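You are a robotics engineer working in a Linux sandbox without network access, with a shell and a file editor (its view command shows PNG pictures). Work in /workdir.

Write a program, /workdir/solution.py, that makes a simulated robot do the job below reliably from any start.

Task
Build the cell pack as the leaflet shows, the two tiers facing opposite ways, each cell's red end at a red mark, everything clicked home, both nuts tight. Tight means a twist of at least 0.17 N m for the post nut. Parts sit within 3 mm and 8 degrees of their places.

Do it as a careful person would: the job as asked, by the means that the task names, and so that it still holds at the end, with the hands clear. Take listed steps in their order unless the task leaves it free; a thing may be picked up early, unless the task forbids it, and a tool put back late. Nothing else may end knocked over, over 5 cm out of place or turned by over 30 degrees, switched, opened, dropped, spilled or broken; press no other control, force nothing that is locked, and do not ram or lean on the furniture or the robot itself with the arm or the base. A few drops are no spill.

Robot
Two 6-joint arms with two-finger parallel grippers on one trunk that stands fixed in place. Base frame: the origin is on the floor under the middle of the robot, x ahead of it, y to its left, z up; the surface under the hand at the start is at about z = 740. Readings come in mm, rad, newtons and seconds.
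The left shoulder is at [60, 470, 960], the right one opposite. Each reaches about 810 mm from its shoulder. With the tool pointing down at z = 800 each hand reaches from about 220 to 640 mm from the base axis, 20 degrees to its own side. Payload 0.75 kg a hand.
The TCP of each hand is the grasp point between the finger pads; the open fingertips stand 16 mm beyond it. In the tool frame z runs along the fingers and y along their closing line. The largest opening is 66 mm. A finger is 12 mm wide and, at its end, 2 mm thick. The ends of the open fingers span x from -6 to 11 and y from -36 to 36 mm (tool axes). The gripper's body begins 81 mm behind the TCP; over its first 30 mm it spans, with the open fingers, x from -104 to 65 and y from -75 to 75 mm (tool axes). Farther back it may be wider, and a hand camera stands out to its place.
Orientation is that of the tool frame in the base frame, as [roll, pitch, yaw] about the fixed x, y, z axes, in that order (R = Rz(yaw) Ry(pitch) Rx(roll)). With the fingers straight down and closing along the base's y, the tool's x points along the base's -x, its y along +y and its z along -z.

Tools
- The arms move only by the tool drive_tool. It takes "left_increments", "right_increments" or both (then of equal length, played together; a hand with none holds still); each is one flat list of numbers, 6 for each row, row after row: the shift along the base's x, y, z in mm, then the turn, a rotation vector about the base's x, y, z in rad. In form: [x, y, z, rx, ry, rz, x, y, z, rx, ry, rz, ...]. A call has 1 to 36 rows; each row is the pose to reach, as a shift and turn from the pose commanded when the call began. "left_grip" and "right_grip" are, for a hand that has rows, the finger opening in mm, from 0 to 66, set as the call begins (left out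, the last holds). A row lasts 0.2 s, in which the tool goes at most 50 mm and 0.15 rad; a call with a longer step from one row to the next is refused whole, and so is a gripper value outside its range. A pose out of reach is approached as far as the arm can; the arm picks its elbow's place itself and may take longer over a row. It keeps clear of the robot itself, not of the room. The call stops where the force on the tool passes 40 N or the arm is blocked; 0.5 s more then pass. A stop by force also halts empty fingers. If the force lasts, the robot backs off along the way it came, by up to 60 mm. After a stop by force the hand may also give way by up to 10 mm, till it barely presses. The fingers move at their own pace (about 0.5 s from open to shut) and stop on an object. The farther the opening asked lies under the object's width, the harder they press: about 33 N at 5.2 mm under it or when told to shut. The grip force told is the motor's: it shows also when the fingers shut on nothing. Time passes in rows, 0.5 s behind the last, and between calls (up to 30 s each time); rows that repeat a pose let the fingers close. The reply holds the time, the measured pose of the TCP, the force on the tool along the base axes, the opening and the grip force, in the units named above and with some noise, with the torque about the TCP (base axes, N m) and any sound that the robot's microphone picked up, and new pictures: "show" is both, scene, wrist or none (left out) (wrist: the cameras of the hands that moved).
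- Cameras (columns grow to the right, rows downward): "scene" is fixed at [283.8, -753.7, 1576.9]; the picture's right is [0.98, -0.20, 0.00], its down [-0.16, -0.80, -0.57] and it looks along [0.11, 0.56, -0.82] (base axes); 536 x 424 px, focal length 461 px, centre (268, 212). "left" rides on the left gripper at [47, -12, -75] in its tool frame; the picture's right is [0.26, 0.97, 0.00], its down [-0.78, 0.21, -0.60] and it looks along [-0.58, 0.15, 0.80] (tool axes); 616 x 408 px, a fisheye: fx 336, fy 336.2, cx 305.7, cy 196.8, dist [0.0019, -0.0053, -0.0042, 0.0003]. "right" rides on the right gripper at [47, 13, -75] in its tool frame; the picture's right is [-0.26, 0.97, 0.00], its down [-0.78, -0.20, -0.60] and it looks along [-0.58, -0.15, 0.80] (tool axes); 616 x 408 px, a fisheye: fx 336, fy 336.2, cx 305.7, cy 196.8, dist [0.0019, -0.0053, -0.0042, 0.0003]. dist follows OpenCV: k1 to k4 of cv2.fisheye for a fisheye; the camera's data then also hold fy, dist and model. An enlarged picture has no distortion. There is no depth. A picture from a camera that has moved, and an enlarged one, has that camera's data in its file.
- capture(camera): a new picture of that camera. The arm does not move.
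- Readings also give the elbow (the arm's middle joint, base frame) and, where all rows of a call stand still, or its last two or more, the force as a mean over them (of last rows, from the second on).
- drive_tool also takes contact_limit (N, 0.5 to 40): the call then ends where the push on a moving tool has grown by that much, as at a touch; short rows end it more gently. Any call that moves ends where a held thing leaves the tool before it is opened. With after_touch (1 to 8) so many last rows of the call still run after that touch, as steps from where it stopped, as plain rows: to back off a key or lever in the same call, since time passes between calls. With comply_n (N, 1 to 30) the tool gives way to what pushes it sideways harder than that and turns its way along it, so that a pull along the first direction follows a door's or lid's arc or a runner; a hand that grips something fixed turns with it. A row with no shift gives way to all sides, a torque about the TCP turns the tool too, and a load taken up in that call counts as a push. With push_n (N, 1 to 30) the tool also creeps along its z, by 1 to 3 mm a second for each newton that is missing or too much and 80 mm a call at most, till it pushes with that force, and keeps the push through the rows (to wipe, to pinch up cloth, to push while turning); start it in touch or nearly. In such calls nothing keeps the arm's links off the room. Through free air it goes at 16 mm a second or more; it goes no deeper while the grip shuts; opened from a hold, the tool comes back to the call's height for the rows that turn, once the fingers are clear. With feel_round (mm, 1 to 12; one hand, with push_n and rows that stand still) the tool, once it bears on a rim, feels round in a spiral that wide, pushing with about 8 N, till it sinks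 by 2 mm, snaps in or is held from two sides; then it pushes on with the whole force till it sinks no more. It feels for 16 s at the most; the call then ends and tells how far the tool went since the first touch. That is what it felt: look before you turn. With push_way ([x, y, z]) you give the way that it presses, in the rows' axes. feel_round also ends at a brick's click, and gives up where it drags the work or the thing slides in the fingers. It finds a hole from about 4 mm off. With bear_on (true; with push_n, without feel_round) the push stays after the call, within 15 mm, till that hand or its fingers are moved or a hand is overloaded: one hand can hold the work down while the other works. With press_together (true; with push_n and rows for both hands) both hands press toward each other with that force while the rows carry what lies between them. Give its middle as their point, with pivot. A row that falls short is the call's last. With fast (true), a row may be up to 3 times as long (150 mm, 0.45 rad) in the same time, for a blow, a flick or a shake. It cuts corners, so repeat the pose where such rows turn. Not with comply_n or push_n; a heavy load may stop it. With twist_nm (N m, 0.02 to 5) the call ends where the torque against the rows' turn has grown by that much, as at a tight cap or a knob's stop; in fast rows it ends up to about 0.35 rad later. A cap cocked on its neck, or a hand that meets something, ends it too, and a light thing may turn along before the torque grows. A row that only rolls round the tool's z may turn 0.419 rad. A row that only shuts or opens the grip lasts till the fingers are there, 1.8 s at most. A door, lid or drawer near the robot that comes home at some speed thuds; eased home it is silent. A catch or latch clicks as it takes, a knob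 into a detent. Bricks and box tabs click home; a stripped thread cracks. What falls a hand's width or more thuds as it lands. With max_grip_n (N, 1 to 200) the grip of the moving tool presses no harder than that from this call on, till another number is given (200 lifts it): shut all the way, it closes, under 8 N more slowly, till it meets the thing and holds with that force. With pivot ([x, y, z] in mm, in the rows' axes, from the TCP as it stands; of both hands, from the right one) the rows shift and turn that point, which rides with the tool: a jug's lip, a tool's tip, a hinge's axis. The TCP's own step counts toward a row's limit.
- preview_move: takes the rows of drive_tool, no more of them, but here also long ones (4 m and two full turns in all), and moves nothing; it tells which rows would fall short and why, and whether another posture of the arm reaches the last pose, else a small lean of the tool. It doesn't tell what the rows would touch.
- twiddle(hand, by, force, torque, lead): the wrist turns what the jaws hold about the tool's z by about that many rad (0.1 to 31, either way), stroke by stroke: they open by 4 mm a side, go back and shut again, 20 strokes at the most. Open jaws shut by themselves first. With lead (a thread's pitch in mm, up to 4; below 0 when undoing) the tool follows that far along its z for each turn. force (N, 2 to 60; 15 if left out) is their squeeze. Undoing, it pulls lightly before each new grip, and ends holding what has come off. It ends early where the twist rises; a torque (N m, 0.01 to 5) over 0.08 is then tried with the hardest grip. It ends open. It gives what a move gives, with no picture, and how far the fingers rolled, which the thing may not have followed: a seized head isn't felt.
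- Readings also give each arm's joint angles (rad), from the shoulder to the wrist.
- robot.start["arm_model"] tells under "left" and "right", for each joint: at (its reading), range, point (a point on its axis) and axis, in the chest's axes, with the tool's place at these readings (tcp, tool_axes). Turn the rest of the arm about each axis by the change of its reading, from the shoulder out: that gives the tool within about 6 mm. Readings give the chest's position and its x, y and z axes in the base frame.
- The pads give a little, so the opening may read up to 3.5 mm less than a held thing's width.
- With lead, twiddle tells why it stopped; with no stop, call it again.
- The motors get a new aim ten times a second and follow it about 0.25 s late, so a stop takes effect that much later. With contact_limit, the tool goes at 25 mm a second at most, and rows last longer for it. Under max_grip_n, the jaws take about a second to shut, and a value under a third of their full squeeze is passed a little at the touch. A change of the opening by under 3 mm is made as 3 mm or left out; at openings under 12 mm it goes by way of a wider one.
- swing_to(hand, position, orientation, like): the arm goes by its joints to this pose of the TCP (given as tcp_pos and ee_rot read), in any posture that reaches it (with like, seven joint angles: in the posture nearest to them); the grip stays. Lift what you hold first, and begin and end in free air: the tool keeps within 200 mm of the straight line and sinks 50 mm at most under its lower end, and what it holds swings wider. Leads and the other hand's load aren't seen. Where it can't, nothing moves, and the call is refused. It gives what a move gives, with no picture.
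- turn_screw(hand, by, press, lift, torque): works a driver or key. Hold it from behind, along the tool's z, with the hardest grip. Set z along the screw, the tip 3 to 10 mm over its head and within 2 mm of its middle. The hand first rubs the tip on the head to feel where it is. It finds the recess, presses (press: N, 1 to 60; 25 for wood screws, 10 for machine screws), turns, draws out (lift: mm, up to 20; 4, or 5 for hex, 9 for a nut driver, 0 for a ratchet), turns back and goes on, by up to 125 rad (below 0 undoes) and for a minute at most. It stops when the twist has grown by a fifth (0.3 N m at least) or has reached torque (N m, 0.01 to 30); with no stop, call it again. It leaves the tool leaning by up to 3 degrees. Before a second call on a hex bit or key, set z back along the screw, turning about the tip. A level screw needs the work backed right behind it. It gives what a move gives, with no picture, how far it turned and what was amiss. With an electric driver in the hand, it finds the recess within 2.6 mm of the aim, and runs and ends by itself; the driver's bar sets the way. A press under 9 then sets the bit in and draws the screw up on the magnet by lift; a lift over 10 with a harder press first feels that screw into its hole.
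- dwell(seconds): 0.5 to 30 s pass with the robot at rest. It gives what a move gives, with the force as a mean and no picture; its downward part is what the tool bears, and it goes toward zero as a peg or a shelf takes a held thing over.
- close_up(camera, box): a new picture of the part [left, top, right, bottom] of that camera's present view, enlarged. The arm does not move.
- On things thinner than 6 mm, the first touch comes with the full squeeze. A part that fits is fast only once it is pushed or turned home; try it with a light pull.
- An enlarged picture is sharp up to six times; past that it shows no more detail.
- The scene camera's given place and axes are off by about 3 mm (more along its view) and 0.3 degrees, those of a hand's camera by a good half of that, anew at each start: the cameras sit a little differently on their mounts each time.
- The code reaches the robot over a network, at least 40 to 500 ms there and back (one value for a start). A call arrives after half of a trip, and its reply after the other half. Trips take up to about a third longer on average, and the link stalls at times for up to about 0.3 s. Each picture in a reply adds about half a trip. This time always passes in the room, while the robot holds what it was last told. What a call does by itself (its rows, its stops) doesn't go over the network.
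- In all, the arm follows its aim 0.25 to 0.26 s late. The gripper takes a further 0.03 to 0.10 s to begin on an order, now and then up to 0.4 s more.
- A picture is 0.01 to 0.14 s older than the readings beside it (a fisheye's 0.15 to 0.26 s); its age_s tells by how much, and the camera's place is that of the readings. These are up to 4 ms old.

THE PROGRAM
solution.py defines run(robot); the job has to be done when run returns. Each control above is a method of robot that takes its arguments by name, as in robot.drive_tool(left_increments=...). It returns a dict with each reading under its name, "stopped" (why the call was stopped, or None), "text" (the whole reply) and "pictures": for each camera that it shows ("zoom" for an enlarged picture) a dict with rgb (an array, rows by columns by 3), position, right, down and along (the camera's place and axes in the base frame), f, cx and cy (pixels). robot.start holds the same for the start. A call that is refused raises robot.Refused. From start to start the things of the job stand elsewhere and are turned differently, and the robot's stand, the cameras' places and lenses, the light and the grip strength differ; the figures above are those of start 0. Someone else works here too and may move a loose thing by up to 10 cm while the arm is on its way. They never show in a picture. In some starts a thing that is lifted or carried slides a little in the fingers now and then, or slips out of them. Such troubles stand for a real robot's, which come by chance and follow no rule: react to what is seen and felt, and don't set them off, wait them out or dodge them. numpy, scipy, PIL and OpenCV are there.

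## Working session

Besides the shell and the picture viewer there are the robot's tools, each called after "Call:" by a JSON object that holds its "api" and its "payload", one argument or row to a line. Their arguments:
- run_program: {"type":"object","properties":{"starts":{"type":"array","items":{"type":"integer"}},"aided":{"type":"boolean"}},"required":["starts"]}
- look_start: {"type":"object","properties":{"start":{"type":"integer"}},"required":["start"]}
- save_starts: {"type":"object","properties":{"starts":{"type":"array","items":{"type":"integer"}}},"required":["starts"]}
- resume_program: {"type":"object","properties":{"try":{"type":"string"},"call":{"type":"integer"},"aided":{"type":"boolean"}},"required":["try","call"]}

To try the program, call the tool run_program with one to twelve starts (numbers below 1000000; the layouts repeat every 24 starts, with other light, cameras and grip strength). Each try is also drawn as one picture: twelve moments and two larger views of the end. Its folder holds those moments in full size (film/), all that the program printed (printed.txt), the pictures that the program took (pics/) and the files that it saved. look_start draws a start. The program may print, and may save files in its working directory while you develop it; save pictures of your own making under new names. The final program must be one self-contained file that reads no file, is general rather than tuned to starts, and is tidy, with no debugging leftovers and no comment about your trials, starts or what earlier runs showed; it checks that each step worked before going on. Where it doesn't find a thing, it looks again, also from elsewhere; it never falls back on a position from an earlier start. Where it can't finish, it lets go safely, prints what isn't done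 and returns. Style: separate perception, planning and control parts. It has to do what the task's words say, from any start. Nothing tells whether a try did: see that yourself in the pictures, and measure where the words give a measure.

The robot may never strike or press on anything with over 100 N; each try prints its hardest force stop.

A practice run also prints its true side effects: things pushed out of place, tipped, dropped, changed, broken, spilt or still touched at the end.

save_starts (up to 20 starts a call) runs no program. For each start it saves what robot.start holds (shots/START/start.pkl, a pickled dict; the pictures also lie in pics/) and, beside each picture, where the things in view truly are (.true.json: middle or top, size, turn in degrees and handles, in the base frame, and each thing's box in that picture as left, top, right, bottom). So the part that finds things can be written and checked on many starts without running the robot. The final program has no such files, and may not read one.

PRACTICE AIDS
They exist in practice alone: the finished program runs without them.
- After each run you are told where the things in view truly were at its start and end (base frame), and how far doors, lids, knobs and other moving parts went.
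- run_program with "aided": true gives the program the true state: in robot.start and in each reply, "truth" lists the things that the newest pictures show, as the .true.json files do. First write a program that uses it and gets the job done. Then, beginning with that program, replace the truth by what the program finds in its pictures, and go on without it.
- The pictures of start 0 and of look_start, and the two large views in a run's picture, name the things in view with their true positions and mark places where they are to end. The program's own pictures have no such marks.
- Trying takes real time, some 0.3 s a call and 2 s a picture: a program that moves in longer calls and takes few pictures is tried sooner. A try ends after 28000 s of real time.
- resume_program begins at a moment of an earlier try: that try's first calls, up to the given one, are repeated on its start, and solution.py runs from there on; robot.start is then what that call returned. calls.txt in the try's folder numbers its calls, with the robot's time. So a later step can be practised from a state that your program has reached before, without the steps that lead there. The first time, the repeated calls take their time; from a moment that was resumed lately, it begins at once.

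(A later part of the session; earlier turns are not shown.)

```bash
cd /workdir; cat src/i_skills.py
```

```text
# =====================================================================================
# Skills
# =====================================================================================

ROLL_END, TIGHT, TWIST_AIM = 2.8, 0.17, 0.26
PUSHES, FIRM_PUSH, HARD_PUSH, LIGHT_PUSH = (6, 11, 16, 21, 26, 31), (11, 42), (11, 50), (9,)
# The point in a fuse or plug to which the fingertips reach to press it home.
DEEP_HOLD = np.array([0.8, 0, 13.0])
TIPS_SHUT, ALL_YAWS = 3.0, np.arange(0, 360, 20) * DEG


class Worker:
    """Both hands, with what they can do to the things of the world. One hand works while the other is parked."""

    def __init__(self, robot):
        self.link, self.world = Link(robot), World()
        self.hands = {side: Hand(self.link, side) for side in ('left', 'right')}
        self.arms = [hand.arm for hand in self.hands.values()]
        self.finder = Finder(self.world, self.arms)
        self.parked, self.sweeps = set(), 0

    def nearer_hand(self, point):
        return self.hands['left' if point[1] > 0 else 'right']

    def working_hand(self, point):
        """The hand that is at work near a point, or else the nearer one."""
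        near = [hand for hand in self.hands.values() if np.linalg.norm(hand.tool[:2, 3] - point[:2]) < 130 and hand not in self.parked]
        return near[0] if near else self.nearer_hand(point)

    def park(self, hand):
        if hand not in self.parked:
            self.travel(hand, hand.arm.joints(pose((310, hand.arm.sign * 520, 990), leaning(-hand.arm.sign * 0.5))))
            self.parked.add(hand)

    def engage(self, hand):
        for other in self.hands.values():
            if other is not hand:
                self.park(other)
        self.parked.discard(hand)

    def travel(self, hand, goal, grip=None):
        """Go to joint angles, over everything in the way."""
        gaps = sorted(float(round(gap)) for gap in (hand.gap, hand.gap if grip is None else grip))
        load = apply(hand.load, hand.held.kind.skin) if hand.held else None
        for _ in range(3):
            path = plan_transit(hand.arm, self.world.relief([hand.held]), hand.q, goal, gaps, load)
            if hand.arm.true_pose(path[1])[2, 3] > hand.tool[2, 3] + 12:
                hand.follow(paced(hand.arm, path[:2]))
                path = path[1:]
            hand.follow(paced(hand.arm, path, 0.7 if hand.held else 1.0), grip=grip)
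            hand.anchor()
            if np.abs(hand.q - goal).max() < 0.08:
                return
            self.lift(hand, 20)
        raise Failed(f'the {hand.side} hand does not get to its goal')

    def view(self, hand, target, wish, distance):
        """A picture of a point from about the wished side, or None if the hand can get none."""
        goal = plan_view(hand.arm, self.world.relief(), target, wish, distance)
        if goal is None:
            return None
        self.engage(hand)
        self.travel(hand, goal, WIDEST)
        return hand.picture()

    def locate(self, hand, thing, reach):
        """Find a large part within a reach of where it is expected, looking from several sides if need be."""
        for yaw, along in ((0, 0), (-50, -0.5), (50, 0.5), (-90, 0), (0, 1), (0, -1)):
            target = thing.middle + EY * along * reach[1]
            picture = self.view(hand, target, leaning(hand.arm.sign * yaw * DEG), 300)
            if picture is not None and self.finder.sight(picture, thing, reach) is not None:
                return picture
        raise Failed(f'the {thing.kind.name} is not to be seen')

    def study(self, hand, thing, views):
        """Look at a large part from several sides (yaw, tilt, heading of the tilt, distance), to calibrate the arm."""
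        for yaw, tilt, towards, distance in views:
            wish = leaning(hand.arm.sign * yaw * DEG, tilt * DEG, hand.arm.sign * towards * DEG)
            picture = self.view(hand, thing.middle + [0, hand.arm.sign * 20, 10], wish, distance)
            if picture is not None:
                self.finder.sight(picture, thing, (24, 24))

    def calibrate(self):
        """Find the deck, the base, the holder and the mat, and learn from them how the arms err."""
        left, right, world = self.hands['left'], self.hands['right'], self.world
        round_side_part = ((0, 0, 0, 210), (70, 20, 90, 170), (-70, 25, -90, 170), (0, 35, 0, 200))
        round_base = ((-50, 30, -60, 190), (30, 20, -60, 200), (-100, 25, -90, 170))
        deck = world.add(DECK, flat(550, -320, MAT_Z + RISER, 0))
        self.finder.sight_fingers(self.locate(right, deck, (110, 200)))
        self.study(right, deck, round_side_part)
        base = world.add(BASE, shift(y=ROW_PITCH, z=-RISER) @ deck.place)
        self.locate(right, base, (110, 110))
        self.study(right, base, round_base)
        holder = world.add(HOLDER, base.place @ flat(0, ROW_PITCH, 0, np.pi))
        self.finder.sight_fingers(self.locate(left, holder, (130, 130)))
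        self.study(left, holder, round_side_part)
        self.study(left, base, round_base)
        places = [shift(z=-RISER) @ deck.place @ shift(y=ROW_PITCH), base.place, holder.place @ flat(0, ROW_PITCH, 0, np.pi)]
        agreed = min(places, key=lambda place: sum(np.linalg.norm(place - other) for other in places))
        world.add(MAT, base.place if np.linalg.norm(agreed - base.place) < 10 else agreed)

    def survey(self, depth, wanted=None):
        """Note the loose parts up to a depth behind the table's edge, looking till every spot has shown or a wanted kind turns up."""
        spots, pictures = self.finder.open_ground(depth), []
        while len(spots) and not self.world.loose(wanted):
            near = spots[np.linalg.norm(spots - spots[0], axis=1) < 190]
            target = near[np.linalg.norm(near - near.mean(0), axis=1).argmin()]
            hand, self.sweeps = self.nearer_hand(target), self.sweeps + 1
            yaw, towards = hand.arm.sign * np.array([(-120, 60), (0, 180), (60, -120), (-60, 120)][self.sweeps % 4]) * DEG
            picture = self.view(hand, target, leaning(yaw, 12 * DEG, towards), 230)
            spots = spots[np.linalg.norm(spots - target, axis=1) > 35]
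            if picture is not None:
                self.finder.scan(picture)
                pictures.append(picture)
                spots = spots[~self.finder.shows_well(picture, spots)]
        return pictures

    def close_looks(self, thing, headings, edges=0):
        """Measure a small part from one heading after the other.

        Yields each enlarged picture in which it shows with more than so many points of its edges, and None for the others.
        """
        hand = self.nearer_hand(thing.middle)
        for towards in headings:
            if self.view(hand, thing.middle, leaning(towards, 14 * DEG, towards), 140) is not None:
                picture = hand.close_up(thing.middle, thing.kind.shape[0].radius + 18)
                fit = self.finder.measure(picture, thing)
                shows = fit.share > thing.kind.convincing and fit.count > edges
                if shows:
                    thing.place = fit.place
                yield picture if shows else None

    def inspect_cover(self, cover):
        """Look at the cover from several sides to tell which is the open one. Returns whether it is there."""
        across, votes, misses = heading(cover.place[:, 0 if abs(cover.place[2, 2]) > 0.7 else 2]), [], 0
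        for picture in self.close_looks(cover, across + np.array([0, 180, 35, -145, -35, 145]) * DEG, 95):
            if picture is None:
                misses += 1
            else:
                votes.append(self.finder.open_side(picture, cover))
            if misses > len(votes) + 2 or (len(votes) in (2, 4) and abs(sum(votes)) > 0.1):
                break
        if sum(votes) < 0:
            cover.place = cover.place @ COVER.overturned
        return len(votes) > 1

    def find_cover(self, pictures, middle, reach):
        for _, place in self.finder.search_cover(pictures, middle, reach)[:4]:
            if self.inspect_cover(self.world.add(COVER, place)):
                return
            self.world.things.pop()

    def look_over(self, point):
        """Look at the surroundings of a point from three sides, and note the loose parts."""
        hand, pictures = self.nearer_hand(point), []
        for towards in hand.arm.sign * np.array([-160, -40, 80]) * DEG:
            picture = self.view(hand, np.r_[point[:2] - 30 * rot(EZ * towards)[:2, 0], MAT_Z], leaning(towards, 14 * DEG, towards), 250)
            if picture is not None:
                self.finder.scan(picture)
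                pictures.append(picture)
        return pictures

    def look_for(self, thing):
        """Find a part again that has been moved or has fallen."""
        if thing.kind in LARGE:
            return self.relocate(thing)
        if thing in self.world.things:
            self.world.things.remove(thing)
        pictures = self.look_over(thing.middle)
        if thing.kind is COVER:
            self.find_cover(pictures, thing.middle, (130, 130))
        for found in self.world.loose(thing.kind):
            if np.linalg.norm(found.middle - thing.middle) < 8:
                found.failures, found.setbacks = thing.failures, thing.setbacks

    def relocate(self, thing):
        """Find a large part again, near where it was, on the mat or on the pack."""
        thing.landmark, last = None, thing.place
        levels = {HOLDER: (0, POST_TOP - 10, HOLDER_Z), DECK: (0, POST_TOP - 5), BASE: (0,)}[thing.kind]
        for yaw, along in ((0, 0), (-50, -70), (50, 70), (-90, 0), (0, -200), (0, 200)):
            centre = last[:3, 3] * [1, 1, 0] + [0, along, MAT_Z]
            hand = self.nearer_hand(centre)
            picture = self.view(hand, centre, leaning(hand.arm.sign * yaw * DEG), 300)
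            for level in levels:
                thing.place = flat(*centre[:2], MAT_Z + level, heading(last[:, 0]))
                fit = picture and self.finder.fit_level(picture, thing, (120, 120), 45)
                if fit:
                    thing.place = fit.place
                    return self.world.move_pack(self.world.the(BASE).place)
        thing.place = last
        raise Failed(f'the {thing.kind.name} is not to be found')

    def examine(self, hand, thing):
        """Measure a loose part, and its neighbours, from close above. Returns whether it shows clearly."""
        picture = hand.picture()
        self.finder.scan(picture)
        if thing not in self.world.things:
            return False
        if thing.kind in LARGE:
            fit = self.finder.fit_level(picture, thing) or self.finder.fit_level(picture, thing, (40, 40))
        else:
            fit = self.finder.measure(hand.close_up(thing.middle, thing.kind.shape[0].radius + 14), thing)
        if fit is None or fit.share < thing.kind.convincing * (0.85 - 0.1 * min(thing.failures, 2)):
            return False
        thing.place, thing.landmark = fit.place, None
        return True

    def clarify(self, thing):
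        """Look again, from elsewhere, at a part that did not show where it was expected."""
        thing.failures += 1
        if thing.kind in LARGE or thing not in self.world.things \
                or not any(self.close_looks(thing, (thing.failures + np.arange(3)) * 2.1)):
            self.look_for(thing)

    def approach(self, thing, plan):
        """Bring a hand over a part and measure it. Returns the tool's pose for the grip, or None if the plan no longer holds."""
        hand = self.hands[plan.arm.side]
        self.engage(hand)
        self.travel(hand, hand.arm.joints(raised(thing.place @ plan.pick_twin @ plan.grasp, HOVER)), WIDEST)
        if not self.examine(hand, thing):
            thing.setbacks.append(hand.tool)
            self.clarify(thing)
            return None
        tools = raised(thing.place @ thing.kind.twins @ plan.grasp, HOVER)
        steps = np.array([between(hand.tool, tool) for tool in tools])
        near = (np.linalg.norm(steps[:, :3], axis=1) < 20) & (np.linalg.norm(steps[:, 3:], axis=1) < 0.5)
        wanted = np.outer(near, np.arange(len(grasps_of(thing.kind)[0])) == plan.number)
        stance = Stances(hand.arm, self.world.relief([thing]), thing.kind, thing.place, Stances.PICKING, thing.shallowness + 1, 15, wanted)
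        if not np.isfinite(stance.costs[plan.number]):
            return None
        plan.pick_twin, plan.opening = stance.twins[plan.number], stance.openings[plan.number]
        return raised(thing.place @ plan.pick_twin @ plan.grasp, stance.lifts[plan.number])

    def grasp(self, hand, thing, plan, tool):
        """Come down on a part and shut the fingers on it."""
        tips = TIP + np.outer([-0.5, 0.5], EY * plan.opening)
        hand.grip(plan.opening)
        hand.follow(hand.arm.joints(np.array([raised(tool, height) for height in (HOVER - 4, HOVER - 8, 22, 16, 10, 5, 2, 0.5, 0)])))
        hand.settle(tool, tips, 1.5)
        if hand.miss(tool, tips)[1] < 10:
            hand.take(thing, inv(plan.grasp), thing.place @ plan.pick_twin)
            if -5 < hand.gap - plan.width < 2.5:
                hand.plan, hand.hold_gap = plan, hand.gap
                return
            hand.let_go()
            hand.grip(plan.opening)
        thing.failures, thing.eluded = thing.failures + 1, True
        thing.setbacks.append(tool)
        raise Failed(f'the fingers did not get hold of the {thing.kind.name}')

    def shove(self, thing):
        """Push a small part that lies too close to something to a freer spot. Returns whether that was tried."""
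        plan, before = plan_shove(self.arms, self.world.relief([thing]), thing), thing.middle
        if plan is None:
            return False
        hand = self.hands[plan.arm.side]
        self.engage(hand)
        self.travel(hand, hand.arm.joints(raised(plan.tool, HOVER)), WIDEST)
        if self.examine(hand, thing) and np.linalg.norm(thing.middle - before) < 5:
            start = shift(*(thing.middle - before)) @ plan.tool
            hand.line(raised(start, 14), 5, grip=plan.gap)
            hand.settle(raised(start, 14), [TIP], 1.5)
            hand.line(start, 4)
            hand.settle(start, [TIP], 1.5)
            if hand.miss(start, [TIP])[1] < 3:
                hand.line(shift(*plan.step) @ start, 4, rest=1)
                hand.line(shift(*plan.step - 6 * unit(plan.step)) @ start, 4)
                thing.place = shift(*plan.step) @ thing.place
            self.lift(hand, HOVER)
        self.look_for(thing)
        return True

    def release(self, hand, opening):
        hand.let_go().place = hand.tool @ hand.load @ inv(hand.plan.put_twin)
        hand.grip(opening)

    def lift(self, hand, height):
        hand.unjam()
        hand.line(raised(hand.tool, height), 10)
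        hand.anchor()

    def measure_load(self, hand):
        """Measure how the held part sits in the fingers. Returns the whole picture."""
        thing, whole = hand.held, hand.picture()
        picture = whole if thing.kind in LARGE else hand.close_up(thing.middle, thing.kind.shape[0].radius + 14)
< truncated lines 288-319 >
...ng that where it came from."""
        thing, first = hand.held, hand.plan
        first.pick.costs = np.where(np.arange(len(first.pick.costs)) == first.number, 0, np.inf)
        for aside in (100, 200, 300, 400):
            plan = plan_removal([first.pick], self.world.relief([thing]), thing, thing.kind.rests, FRONT + EY * hand.arm.sign * aside)
            if plan:
                hand.plan = plan
                if self.try_place(hand):
                    return
        hand.plan.goal, hand.plan.put_twin = first.pick.place, first.pick_twin
        self.try_place(hand, wary=False)

    def set_down(self, hand):
        if not self.try_place(hand):
            self.put_away(hand)

    def slide(self, hand, goal):
        """Drag the held base over the mat, aiming the farther ahead the more it lags."""
        tool, lead = goal @ inv(hand.load), np.zeros(6)
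        for _ in range(5):
            hand.line(nudge(raised(tool, 3), lead), 7, rest=1)
            lag = between(hand.tool, tool) * [1, 1, 0, 0, 0, 1]
            if np.linalg.norm(lag[:2]) < 3:
                break
            lead = np.clip(lead + 0.9 * lag, -35, 35)
        hand.command(np.linspace(hand.aim, hand.balance(hand.q), 3)[1:])
        self.release(hand, 22)
        self.lift(hand, HOVER + 10)
        self.find_pack(hand)

    def find_pack(self, hand):
        picture = hand.picture()
        if not any(self.finder.track_pack(picture, reach) for reach in (4, 9, 16)):
            raise Failed('the pack does not show clearly')

    def review_pack(self):
        """Look at the pack from above, and at what lies on and round it."""
        base = self.world.the(BASE)
        picture = self.view(self.working_hand(base.middle), base.middle, leaning(0), 220)
        if picture is not None and any(self.finder.track_pack(picture, reach) for reach in (4, 9, 16)):
            self.finder.scan(picture)
        else:
            self.relocate(base)

    def seated(self, hand, height=0.0):
        """The tool's pose at which the held part is a height above its seat."""
        return raised(self.world.the(BASE).place @ hand.plan.seat.home @ hand.plan.put_twin @ inv(hand.load), height)

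    def rehearse(self, plan):
        """Measure the pack from where the hand will hold a part that is large enough to hide it."""
        hand = self.hands[plan.arm.side]
        self.engage(hand)
        self.travel(hand, hand.arm.joints(raised(plan.goal @ plan.put_twin @ plan.grasp, plan.seat.entry + 15)), WIDEST)
        self.find_pack(hand)

    def gauge(self, hand):
        """Measure the held part and, unless it hides that, the pack. Returns the part's guides in the tool's frame."""
        self.measure_load(hand)
        if not hand.sure:
            raise Failed(f'the {hand.held.kind.name} has shifted in the fingers')
        if hand.held.kind not in LARGE:
            self.find_pack(hand)
        return apply(hand.load @ inv(hand.plan.put_twin), hand.plan.seat.guides)

    def line_up(self, hand, seat, offset):
        """Bring the held part just over its seat, or an offset beside it. Returns its guides and the tool's pose at the seat's mouth."""
        guides = self.gauge(hand)
        hand.line(self.seated(hand, seat.entry + 7), 5)
        hand.settle(self.seated(hand, seat.entry + 6), guides, 2.5)
        if seat.kind is not CELL:
            guides = self.gauge(hand)
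        mouth = shift(*offset) @ self.seated(hand, seat.entry)
        hand.align(mouth, guides, 1.2 if seat.kind is CELL else 0.35)
        if seat.kind is not CELL and hand.miss(mouth, guides)[1] > 8:
            hand.sink(hand.miss(mouth, guides)[1] - 4.5, guides)
            hand.align(mouth, guides, 0.35, 5)
        return guides, mouth

    def astray(self, hand, seat):
        """How far the held part's guides are from their homes."""
        return apply(hand.held.place @ inv(hand.plan.put_twin), seat.guides) - apply(self.world.the(BASE).place @ seat.home, seat.guides)

    def enter(self, hand, seat, offset, feeling):
        """Lower the held part into its seat, `feeling` for the way if it catches. Returns how far its guides stay from their homes."""
        def caught():
            return feeling and -seat.bite < hand.miss(mouth, guides)[1] < BLOCKED

        guides, mouth = self.line_up(hand, seat, offset)
        hand.sink(hand.miss(mouth, guides)[1] + 7, guides)
        if caught():
            hand.press(raised(mouth, -5), guides.mean(0), [3])
        if caught():
            hand.feel()
        if seat.kind is NUT:
            self.gauge(hand)
        elif hand.miss(mouth, guides)[1] <= -seat.bite:
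            hand.line(self.seated(hand, seat.give + seat.drop), 3.5, rest=1)
        if seat.kind not in (CELL, NUT):
            self.measure_load(hand)
        return self.astray(hand, seat)

    def deepen_hold(self, hand):
        """Take a part that stands on its prongs in its seat anew, over their plane: pushed from behind that, it would jam."""
        place, tool = hand.held.place, hand.tool
        step = apply(place, DEEP_HOLD * [np.sign(place[:3, 0] @ tool[:3, 2]), 1, 1]) - apply(tool, TIP)
        tool = tool @ shift(*step @ tool[:3, :3] * [1, 0, 1])
        hand.bear_down(0)
        thing = hand.let_go()
        hand.grip(hand.plan.width + 3.5)
        hand.line(tool, 3)
        hand.settle(tool, [TIP], 0.8)
        hand.take(thing, hand.load, place)
        hand.check_hold()
        self.measure_load(hand)

    def press_in(self, hand, seat):
        """Press the held part down in its seat, again with a new hold if it is to click and doesn't. Returns whether it is still there."""
        clicks = self.link.clicks
        for attempt in range(3):
            grasp = inv(hand.load)
            if seat.kind in PRONGED and (attempt or shortfall(grasp) > 1.2 or apply(grasp, TIP)[2] > DEEP_HOLD[2] + 3.5):
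                self.deepen_hold(hand)
            hand.press(self.seated(hand), apply(hand.load @ inv(hand.plan.put_twin), seat.guides.mean(0)), seat.forces)
            if self.link.clicks > clicks:
                return True
            if seat.clicks:
                self.measure_load(hand)
            there = hand.sure and seat.admits(self.astray(hand, seat))
            if not (there and seat.clicks):
                break
        return there

    def find_way_in(self, hand, seat):
        """Enter the held part into its seat, trying several times; one that proves to be upside down is put away.

        A part that slides off to one side is tried farther towards the other. So is a cover that rides on one end.
        """
        thing, offset, doubts, clicks = hand.held, np.zeros(2), 0, self.link.clicks
        self.travel(hand, hand.arm.joints(self.seated(hand, seat.entry + 20)))
        for attempt in range(5):
            offsets = self.enter(hand, seat, offset, seat.kind is not NUT or attempt > 1)
            heights, slid, clicked = offsets[:, 2], offsets[:, :2].mean(0), self.link.clicks > clicks
            if not (hand.sure or clicked):
                raise Failed(f'the {thing.kind.name} has shifted in the fingers')
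            if seat.overturned(heights) and not clicked:
                doubts += 1
            elif seat.admits(offsets):
                if clicked or not seat.forces or self.press_in(hand, seat):
                    return
            elif seat.kind is COVER:
                drawn = between(self.seated(hand), hand.tool)[1] - offset[1]
                offset[1] += 1.2 * np.clip((heights[1] - heights[0]) / 4 - drawn / 2, -1, 1)
            elif seat.kind is not NUT and np.linalg.norm(slid) > 3:
                offset -= 0.8 * unit(slid)
            self.lift(hand, max(seat.entry + 15 - self.astray(hand, seat)[:, 2].min(), 10))
            if doubts > 1:
                self.put_away(hand)
                thing.place = thing.place @ thing.kind.overturned
                raise Failed(f'the {thing.kind.name} was upside down')
        raise Failed(f'the {seat.name} does not go into its place')

    def insert(self, hand):
        """Put the held part into its seat and let go of it."""
        thing, seat, clicks = hand.held, hand.plan.seat, self.link.clicks
        self.find_way_in(hand, seat)
        thing.clicked = self.link.clicks > clicks
        if seat.kind is NUT:
            hand.bear_down(1.0)
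            hand.roll(hand.aim[5] + 0.8, 0.2)
        self.release(hand, hand.plan.width + (3.5 if seat.kind is CELL else 12))
        thing.seat, thing.place = seat, self.world.the(BASE).place @ seat.home
        if seat.kind is not NUT:
            self.lift(hand, 22)

    def measure_seated(self, hand, thing):
        """How high above its home a part is, or None if it doesn't show in its seat."""
        seat = thing.seat
        self.find_pack(hand)
        picture = hand.picture() if thing.kind in LARGE else hand.close_up(thing.middle, thing.kind.shape[0].radius + 16)
        fit, place = self.finder.fit_seated(picture, thing, min(seat.entry, 11))
        in_line = np.linalg.norm(place[:2, 3]) < 2.5 and place[2, 2] > np.cos(8 * DEG)
        low = place[2, 3] < (seat.entry + 1 if thing.kind is NUT else seat.give + 6)
        return place[2, 3] if fit.share > thing.kind.convincing - 0.1 and in_line and low else None

    @staticmethod
    def unseat(thing):
        """Count a part that is astray as loose again."""
        thing.place, thing.seat = raised(thing.place, thing.seat.entry / 2), None
        thing.failures += 1
        raise Failed(f'the {thing.kind.name} does not sit in its place')

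    def inspect_seat(self, hand, thing):
        """Check a part in its seat from one side after the other, till it shows there. Returns how high above its home it is."""
        for towards in (-20, -75, 35):
            self.view(hand, thing.middle, leaning(hand.arm.sign * (towards + 20) * DEG, 30 * DEG, hand.arm.sign * towards * DEG), 170)
            height = self.measure_seated(hand, thing)
            if height is not None:
                return height
        self.unseat(thing)

    def push_home(self, hand, thing, along, forces):
        """Press with the fingertips on a part, a share of its length off its middle: till it clicks, if it is one that does."""
        seat, clicks = thing.seat, self.link.clicks
        gap, yaws = (8.0, (0, np.pi)) if thing.kind is CELL else (TIPS_SHUT, ALL_YAWS)
        top = shift(*along * np.diff(seat.guides, axis=0)[0] * (thing.kind not in LARGE) + EZ * seat.top)
        tool = plan_push(hand.arm, self.world.relief(), thing.place @ top, gap, yaws, hand.tool)
        if tool is None:
            raise Failed(f'the fingertips cannot get at the {thing.kind.name}')
        on_part, step = inv(thing.place) @ tool, between(hand.tool, raised(tool, seat.give + 8))
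        if np.linalg.norm(step[3:]) > 0.3 or np.linalg.norm(step[:2]) > 25 or step[2] > 0:
            self.travel(hand, hand.arm.joints(raised(tool, seat.give + 22)), 30.0)
            self.find_pack(hand)
        tool, point = thing.place @ on_part, apply(inv(on_part), top[:3, 3])
        touch = raised(tool, seat.give + 2)
        hand.line(raised(touch, 6), 4, grip=gap)
        hand.align(touch, [point], 1.2)
        hand.sink(hand.miss(touch, [point])[1] + 2, [point])
        if hand.miss(tool, [point])[1] > seat.entry - seat.bite + 1.5:
            self.unseat(thing)
        hand.press(tool, point, forces if seat.clicks else LIGHT_PUSH)
        thing.clicked = self.link.clicks > clicks
        self.lift(hand, 30)

    def secure(self, hand, thing):
        """Make a part that is in its seat fast there: clicked home, lying flat, or screwed tight."""
        seat = thing.seat
        if thing.kind is NUT:
            self.tighten(hand, thing, self.run_down(hand, thing))
            hand.grip(36.0)
            return self.lift(hand, 25)
        heights = []
        for along, forces in ((0, PUSHES), (0.25, FIRM_PUSH), (-0.25, HARD_PUSH)):
            if not thing.clicked and (seat.clicks or along):
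                if thing.kind is not CELL and hand.arm.sign * thing.middle[1] < -10:
                    hand = self.nearer_hand(thing.middle)
                    self.engage(hand)
                self.push_home(hand, thing, along, forces)
            if thing.clicked:
                return
            heights.append(self.inspect_seat(hand, thing))
            if heights[-1] < 2 and not seat.clicks:
                return
        if np.median(heights) > 0.6:
            raise Failed(f'the {seat.name} is not home')

    def reach_nut(self, hand, nut):
        """Bring the open fingers down round a nut on its post."""
        self.travel(hand, hand.arm.joints(raised(over_nut(nut, hand.arm.sign * QUARTER), 30)), 36.0)
        self.find_pack(hand)
        hand.line(over_nut(nut, hand.arm.sign * QUARTER), 5)

    def regrip_nut(self, hand, nut, angle, squeeze):
        """Open, measure the pack and the nut on its post, wind the wrist back and shut again. Returns the nut's height over its seat."""
        if np.linalg.norm(hand.tool[:3, 3] - nut.middle) > 20:
            self.reach_nut(hand, nut)
        hand.bear_down(0)
        hand.roll(hand.q[0] + hand.arm.sign * QUARTER, 0.4, grip=36.0)
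        hand.anchor()
        height = self.measure_seated(hand, nut)
        if height is None:
            self.lift(hand, 25)
            height = self.inspect_seat(hand, nut)
            self.reach_nut(hand, nut)
        hand.roll(angle, 0.4)
        hand.settle(over_nut(nut, heading(hand.tool[:, 0])), [TIP], 0.8)
        hand.grip(0, max_grip_n=squeeze)
        return height

    def run_down(self, hand, nut):
        """Spin a nut down its post with a light grip till it is felt and seen to sit. Returns the wrist's idle torque."""
        idle = []
        for _ in range(14):
            height = self.regrip_nut(hand, nut, -ROLL_END, 14.0)
            hand.bear_down(0.3 if height < nut.seat.entry - 2.5 else 1.0)
            if not hand.roll(ROLL_END, 0.3 if height > 2.2 else 0.165, twist_nm=0.09):
                idle.append(hand.twist)
            elif height < 1.8:
                return max(np.median(idle), 0.04) if idle else 0.06
        raise Failed('the nut does not run down its post')

    def tighten(self, hand, nut, idle):
        """Turn a nut on in small steps with the hardest grip, till the twist is well over what is asked. Returns that twist."""
        best = 0.0
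        for _ in range(3):
            self.regrip_nut(hand, nut, -1.0, 200.0)
            twists = [0.0]
            while len(twists) < 20 and best < TWIST_AIM:
                hand.roll(hand.aim[5] + (0.04 if twists[-1] > 0.1 else 0.08), 0.05)
                twists.append(hand.twist - idle)
                best = max(best, min(twists[-2:]))
            hand.roll(hand.q[5], 0.05)
            if best > TIGHT + 0.03:
                return best
        raise Failed('the nut does not get tight')
```

```bash
cd /workdir; sed -n 282,322p src/i_skills.py; cat src/b_parts.py
```

```text
        hand.anchor()

    def measure_load(self, hand):
        """Measure how the held part sits in the fingers. Returns the whole picture."""
        thing, whole = hand.held, hand.picture()
        picture = whole if thing.kind in LARGE else hand.close_up(thing.middle, thing.kind.shape[0].radius + 14)
        fit = self.finder.fit_held(picture, thing)
        hand.sure = fit.share > thing.kind.convincing - 0.3
        if fit.share > 0.45:
            thing.place, hand.load = fit.place, inv(picture.tool) @ fit.place
        return whole

    def try_place(self, hand, wary=True):
        """Put the held part down on the place of its plan; if `wary`, only where that proves to be free. Returns whether it let go."""
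        plan, thing = hand.plan, hand.held
        self.travel(hand, hand.arm.joints(raised(plan.goal @ plan.put_twin @ inv(hand.load), HOVER)))
        picture, points = self.measure_load(hand), apply(plan.goal, thing.kind.skin)
        wary = wary and hand.sure
        if wary:
            self.finder.scan(picture)
            if self.world.relief([thing]).height(points, 4).max() > points[:, 2].min() + 6:
                return False
        tool = plan.goal @ plan.put_twin @ inv(hand.load)
        hand.line(raised(tool, 5), 6)
        above = hand.miss(tool, [TIP])[1]
        if above < 11:
            hand.sink(above + 6, [TIP])
        if wary and hand.miss(tool, [TIP])[1] > 7:
            self.world.unseen.append(([box(around(0, 90), around(0, 90), (-10, above), GROUND)], shift(*points.mean(0))))
            self.lift(hand, HOVER)
            return False
        hand.command([hand.balance(hand.q)])
        self.release(hand, plan.width + 12)
        self.lift(hand, HOVER)
        return True

    def put_away(self, hand):
        """Set the held part down on a free place in front of the pack, or failing that where it came from."""
        thing, first = hand.held, hand.plan
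        first.pick.costs = np.where(np.arange(len(first.pick.costs)) == first.number, 0, np.inf)
        for aside in (100, 200, 300, 400):


# =====================================================================================
# The parts. The pack's frame has its origin under the middle between the posts, x away
# from the robot, y along the posts' line and z up.
# =====================================================================================

WHITE, RED, YELLOW, GREEN = (230, 230, 230), (210, 40, 40), (230, 190, 30), (40, 160, 70)
TEAL, BRASS, STEEL, SLATE = (30, 160, 170), (190, 140, 30), (170, 170, 170), (75, 78, 92)
DARK, BLACK, GROUND, FINGER = (45, 45, 50), (15, 15, 15), (150, 150, 150), (1, 2, 3)
MAT_BLUE, WOOD, SMOKE = (145, 155, 180), (215, 200, 160), (105, 120, 145)
IS_RED, IS_GOLD, IS_GREEN, IS_TEAL = range(4)
TINT_OF = {RED: IS_RED, YELLOW: IS_GOLD, BRASS: IS_GOLD, GREEN: IS_GREEN, TEAL: IS_TEAL}

MAT_Z, TABLE_Z, RISER = 750.0, 740.0, 8.0
ROW_PITCH, MAT_SPAN, TABLE_SPAN = 270.0, ((-206.5, 118.5), (-399.5, 399.5)), ((-272, 400), (-750, 750))
BAYS = (-73.5, -46.5, -19.5, 19.5, 46.5, 73.5)
PLATE, TIER, BAY_FLOOR = 7.2, 22.7, 2.9
PLATE_SPAN = (-55.6, 49.6), (-117.6, 117.6)
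POST_Y, POST_TOP = 99.0, 65.0
CELL_RADIUS, CELL_LENGTH = 9.15, 65.0
DECK_TOP, BLOCK_TOP, SOCKET_TOP = 5.0, 18.9, 16.0
SOCKET_AT, SLOT_Y = (-28.0, -56.0), 19.0
NUT_TOP, BLADE, NOSE = 17.0, 11.5, 9.1
FUSE_SIZE, PLUG_SIZE, COVER_SIZE = (8.9, 28.8, 21.3), (9.9, 16.8, 19.8), (20.0, 80.0, 40.2)


def mark(xs, ys, z, colour):
    return box(xs, ys, (z, z + 0.05), colour)


def tray_shape(z):
    """One tier of bays with its red marks at +x."""
    top, floor = z + TIER, z + BAY_FLOOR
    solids = [box((-44, 44), (-87, 87), (z, floor), WHITE), box((-34, 34), (-4.9, 4.9), (z, top - 0.3), WHITE)]
    for side in (-1, 1):
        wall = ((44, z), (44, top), (34.8, top), (32.9, top - 3.1), (32.9, z))
        solids.append(Solid([(side * x, y, h) for x, h in wall for y in (-87, 87)], WHITE))
        solids.append(box((-16, 16), (side * 87, side * 111), (z, top), WHITE))
    divider = ((9.6, z), (9.6, z + 11.9), (11.6, z + 14.5), (13.5, z + 14.5), (13.5, z))
    for y in BAYS:
        solids += [Solid([(x, y + side * d, h) for d, h in divider for x in (-32.9, 32.9)], WHITE) for side in (-1, 1)]
        solids += [mark((35.5, 43.4), around(y, 22), top, RED), box((44, 44.05), around(y, 22), (z + 7.6, z + 20.8), RED),
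                   mark(around(20, 15), around(y, 4), floor, RED), mark(around(20, 4), around(y, 15), floor, RED)]
    return solids


def deck_shape():
    solids = [box((-44, 44), (-110.5, 110.5), (0, DECK_TOP), SLATE), box((-8, 8), (-38, 38), (DECK_TOP, BLOCK_TOP), DARK),
              mark((-24, -15), (-31, -7), DECK_TOP, GREEN), mark((-24, -15), (7, 31), DECK_TOP, YELLOW),
              box((16.1, 40), (-70, 70), (DECK_TOP, 6.4), GREEN),
              box(around(SOCKET_AT[0], 12.1), around(SOCKET_AT[1], 19.1), (DECK_TOP, SOCKET_TOP), YELLOW)]
    solids += [box(around(27.5, 10.8), around(y, 9.9), (6.4, 8.5), DARK) for y in (-55, -40, -10, 25, 40, 55)]
    for side in (-1, 1):
        solids.append(rod((0, side * 98.7, 0), 2, 4.1, (DECK_TOP, DECK_TOP + 0.05), BLACK))
        solids.append(mark(around(0, 5.7), around(side * SLOT_Y, 27.7), BLOCK_TOP, BLACK))
    return solids


def base_shape():
    posts = [rod((0, side * POST_Y, 0), 2, 2.85, (PLATE, POST_TOP), STEEL, 12) for side in (-1, 1)]
    return tray_shape(PLATE) + posts + [box(*PLATE_SPAN, (0, PLATE - 0.3), DARK), box((-55.3, -45.7), (42.4, 69.8), (PLATE - 0.3, 18.6), YELLOW)]


def holder_shape():
    return tray_shape(0) + [rod((0, side * POST_Y, 0), 2, 3.9, (TIER, TIER + 0.05), BLACK) for side in (-1, 1)]


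def pegs(length, height):
    return [box(around(x, length), around(side * (166 + 19 * k), 2.8), (0, height), DARK)
            for x in (-125.2, -173.5) for side in (-1, 1) for k in range(12)]


def mat_shape():
    """The mat with its pegs and stands, and the table under it."""
    solids = [box(*MAT_SPAN, (TABLE_Z - MAT_Z, 0), MAT_BLUE), box(*TABLE_SPAN, (-40, TABLE_Z - MAT_Z), WOOD)]
    solids += pegs(7.8, 3.7)
    stands = ((-15.5, 12.5, 19.5, 10), (42, 9.6, 32.5, 13), (100.5, 9.6, 32.5, 13))
    return solids + [box(around(-173, thick), around(y, wide), (0, high), DARK) for y, thick, wide, high in stands]


def with_tints(solids, wanted):
    return [solid for solid in solids if TINT_OF.get(solid.colour) in wanted]


def block(size, colour, bevel=0.0):
    return box(around(0, size[0]), around(0, size[1]), (0, size[2]), colour, bevel)


def fuse_shape(colour):
    return [block(FUSE_SIZE, colour, 0.5)] + [box((-0.5, 0.5), (side * 4.5, side * 12.5), (-BLADE, 0), STEEL) for side in (-1, 1)]


def cover_shape():
    points = block(np.add(COVER_SIZE, (0, 0, 1)), SMOKE, 1.0).points - EZ
    return [Solid(points[points[:, 2] > -0.5], SMOKE)]


class Grip:
    """A place to hold a part by. The fingers come down the frame's z, close along its y and reach `depths` below it.

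    The point `centre` of the pads (along the tool's x) goes to one of the `spots` on the frame's x. A poor hold has a `flaw`.
    """

    def __init__(self, frame, width, depths, spots=(0,), centre=3.6, flaw=0.0):
        self.frame, self.width, self.depths, self.spots, self.centre, self.flaw = frame, width, depths, spots, centre, flaw


def block_grips(size, axes=(0, 1, 2), prongs=0.0):
    """Grips on a block from each of its sides, closing along some of its axes; those along z take in the prongs under it."""
    size, grips = np.array(size), []
    for up in np.vstack([np.eye(3), -np.eye(3)]):
        for across in (np.eye(3)[axis] for axis in axes if not up[axis]):
            along, extra = np.cross(across, up), prongs * across[2]
            height, length = np.abs(up) @ size, np.abs(along) @ size
            depth, spots = min(height / 2 - 0.7, 6.0), np.linspace(-1, 1, 3 if length < 30 else 5) * (length / 2 - 7)
            frame = pose(EZ * (size[2] - extra) / 2 + up * max(height / 2 - 9, 0), np.stack([along, across, up], 1))
            grips.append(Grip(frame, across @ size + extra, (depth, depth - 3), spots, flaw=3.0 * (extra > 0)))
    return grips


class Kind:
    """A sort of part: its shape, its grips, its first solids' tints, the turns in which it rests and those that leave it the same."""

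    def __init__(self, name, shape, grips=(), tints=(), rests=((0, 0, 0),), twins=((0, 0, 0),), squeeze=200.0, convincing=0.7):
        self.name, self.shape, self.grips, self.tints, self.squeeze, self.convincing = name, shape, grips, tints, squeeze, convincing
        self.skin = skin(shape, 4.0) if grips else None
        self.cores = [solid.middle + 0.7 * (skin([solid], solid.radius / 4) - solid.middle) for solid in shape[:len(tints)]]
        self.twins = np.array([spin(turn) for turn in twins])
        self.rests = [self.resting(spin(turn)) for turn in rests]
        self.overturned = pose(EZ * shape[0].points[:, 2].max(), rot(UPSIDE_DOWN))

    def resting(self, turned):
        """The pose in which the part, so turned, lies centred on the level z = 0."""
        points = apply(turned, np.vstack([solid.points for solid in self.shape]))
        middle = (points.min(0) + points.max(0)) / 2
        return shift(-middle[0], -middle[1], -points[:, 2].min()) @ turned


QUARTER = np.pi / 2
UPRIGHT, ON_FACE, ON_END, UPSIDE_DOWN = (0, 0, 0), (0, QUARTER, 0), (QUARTER, 0, 0), (0, np.pi, 0)
EITHER_WAY = ((0, 0, 0), (0, 0, np.pi))

MAT = Kind('mat', mat_shape())
BASE = Kind('base', base_shape(), [Grip(shift(z=PLATE + TIER - 3.8), 9.8, (3.3,), (-12, -6, 0, 6, 12))])
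HOLDER = Kind('upper holder', holder_shape(), [Grip(flat(x, y, TIER - 9, QUARTER), 11.0, (7.0, 3.0), (-1.5, 0, 1.5))
                                             for x in (-38.5, 38.5) for y in BAYS[2:4]])
DECK = Kind('fuse deck', deck_shape(), [Grip(flat(0, 0, BLOCK_TOP - 7, QUARTER), 16.0, (5.0,), (-8, 0, 8))])
CELL = Kind('cell', [rod((0, 0, 0), 0, CELL_RADIUS, (-31.75, 16.75), TEAL), rod((0, 0, 0), 0, CELL_RADIUS, (16.75, 31.75), RED)],
            [Grip(np.eye(4), 2 * CELL_RADIUS, (4.0,), (-16, -8, 0, 8, 16))], (IS_TEAL, IS_RED),
            twins=[EX * angle * DEG for angle in (0, -5, 5, -10, 10, -20, 20, -32, 32)])
NUT = Kind('nut', [rod((0, 0, 0), 2, 11.15, (8, NUT_TOP), BRASS), rod((0, 0, 0), 2, 6.8, (0, 8), BRASS),
                   rod((0, 0, 0), 2, 3.28, (NUT_TOP, NUT_TOP + 0.05), BLACK)],
           [Grip(shift(z=12.5), 22.5, (9.0,), centre=2.0), Grip(pose(EZ * 12.5, rot(ON_FACE)), 22.5, (7.0,)),
            Grip(pose(EZ * 12.5, rot(UPSIDE_DOWN)), 22.5, (3.3,))], (IS_GOLD,), (UPRIGHT, (0, 70 * DEG, 0), ON_FACE, UPSIDE_DOWN),
           [EZ * angle * DEG for angle in range(0, 360, 10)], convincing=0.45)
YELLOW_FUSE, GREEN_FUSE = (Kind(name, fuse_shape(colour), block_grips(FUSE_SIZE, prongs=BLADE), (tint,), (ON_FACE, ON_END), EITHER_WAY)
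                           for name, colour, tint in (('yellow fuse', YELLOW, IS_GOLD), ('green fuse', GREEN, IS_GREEN)))
PLUG = Kind('plug', [block(PLUG_SIZE, RED, 0.9), box(around(0, 5.6), around(0, 12.85), (-NOSE, 0), YELLOW, 0.2)],
            block_grips(PLUG_SIZE, prongs=NOSE), (IS_RED, IS_GOLD), (ON_FACE, ON_END), EITHER_WAY)
COVER = Kind('cover', cover_shape(), block_grips(COVER_SIZE, (0, 2)), (), (ON_FACE, UPRIGHT, UPSIDE_DOWN, ON_END), EITHER_WAY, 15.0, 0.6)

LARGE, FUSES, PRONGED = (BASE, HOLDER, DECK), (YELLOW_FUSE, GREEN_FUSE), (YELLOW_FUSE, GREEN_FUSE, PLUG)
STOCK = {CELL: 12, NUT: 2, YELLOW_FUSE: 1, GREEN_FUSE: 1, PLUG: 1, COVER: 1}

# Room to leave for the leaflet behind the mat, the cloth beside it and the pegs on it.
SURROUNDINGS = [box((135, 400), (-235, 235), (-10, 350), WHITE), box((-40, 400), (-800, -425), (-10, 60), DARK)] + pegs(12, 6.5)
# The robot's own stand, which it keeps its hands clear of.
STAND_SHAPE = [box((100, 180), (-600, 600), (700, 850), DARK), box((100, 158), (-600, 600), (700, 950), DARK)]
# A part that stops this far above its seat's mouth is held up by something else.
BLOCKED = 9.0


class Seat:
    """A part's `home` in the pack, with heights above that: at `entry` its `guides` meet the pack, `bite` lower they are surely
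    in, and at `give` it comes to rest, let go from `drop` higher. It is pressed with `forces` while held, and after that on its `top`.
    """

    def __init__(self, name, kind, home, guides, entry, top, forces=(), bite=3.0, give=0.0, drop=0.0):
        self.name, self.kind, self.home, self.guides = name, kind, home, np.array(guides, float)
        self.entry, self.top, self.forces, self.bite, self.give, self.drop = entry, top, forces, bite, give, drop
        self.clicks = kind not in (HOLDER, DECK, NUT)
        self.shape = moved(kind.shape, home)

    def admits(self, offsets):
        """Whether a part is in, with its guides so far off their homes. A nut is once it is down and centred on its post."""
        aside, heights = np.linalg.norm(offsets[:, :2], axis=1).max(), offsets[:, 2]
        if self.kind is NUT:
            return 2 < heights[0] and (heights[0] < self.entry + 0.3 if aside < 1.4 else aside < 2.2 and heights[0] < self.entry - 1)
        if self.kind is CELL:
            return aside < 10 and heights.min() > -6 and heights.mean() < self.entry - self.bite
        return aside < 5 and heights.min() > -6 and heights.max() < self.entry - self.bite

    def overturned(self, heights):
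        """Whether a part that has stopped at these heights without a click is upside down: a cover then lands on the fuses,
        and a fuse on the block, without meeting its contacts.
        """
        return heights.min() > self.entry + BLOCKED if self.kind is COVER else self.kind in FUSES and heights.max() < 2.8


def cell_seats(tier, z, yaw):
    return [Seat(f'{tier} cell {k + 1}', CELL, flat(0, BAYS[k], z + BAY_FLOOR + CELL_RADIUS, yaw), [(-32, 0, 0), (32, 0, 0)],
                 20.0, 8.2, bite=2.0, give=10.5, drop=2.5) for k in (5, 4, 0, 1, 2, 3)]


HOLDER_Z, DECK_Z = PLATE + TIER, PLATE + 2 * TIER
HOLES, RISING = [(0, -POST_Y, 0), (0, POST_Y, 0)], (6, 11, 16, 21, 26)
HOLDER_SEAT = Seat('upper holder', HOLDER, flat(0, 0, HOLDER_Z, np.pi), HOLES, POST_TOP - HOLDER_Z, TIER, (6,))
DECK_SEAT = Seat('fuse deck', DECK, shift(z=DECK_Z), HOLES, POST_TOP - DECK_Z, BLOCK_TOP, (6,))
NUT_SEATS = [Seat(f'{side} nut', NUT, shift(0, y, DECK_Z + DECK_TOP), [(0, 0, 0)], POST_TOP - DECK_Z - DECK_TOP, NUT_TOP, bite=0.8)
             for side, y in (('left', POST_Y), ('right', -POST_Y))]
FUSE_SEATS = [Seat(kind.name, kind, shift(0, y, DECK_Z + BLOCK_TOP), [(0, -8, -BLADE), (0, 8, -BLADE)], BLADE, FUSE_SIZE[2], RISING)
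              for kind, y in ((YELLOW_FUSE, SLOT_Y), (GREEN_FUSE, -SLOT_Y))]
COVER_SEAT = Seat('cover', COVER, shift(z=DECK_Z + DECK_TOP), [(0, -38, 0), (0, 38, 0)], BLOCK_TOP - DECK_TOP, COVER_SIZE[2], bite=6.0)
PLUG_SEAT = Seat('plug', PLUG, shift(*SOCKET_AT, DECK_Z + SOCKET_TOP), [(0, -5, -NOSE), (0, 5, -NOSE)], NOSE, PLUG_SIZE[2], RISING)
LEAFLET = [*cell_seats('lower', PLATE, 0), HOLDER_SEAT, *cell_seats('upper', HOLDER_Z, np.pi), DECK_SEAT, *NUT_SEATS, *FUSE_SEATS, COVER_SEAT, PLUG_SEAT]
```

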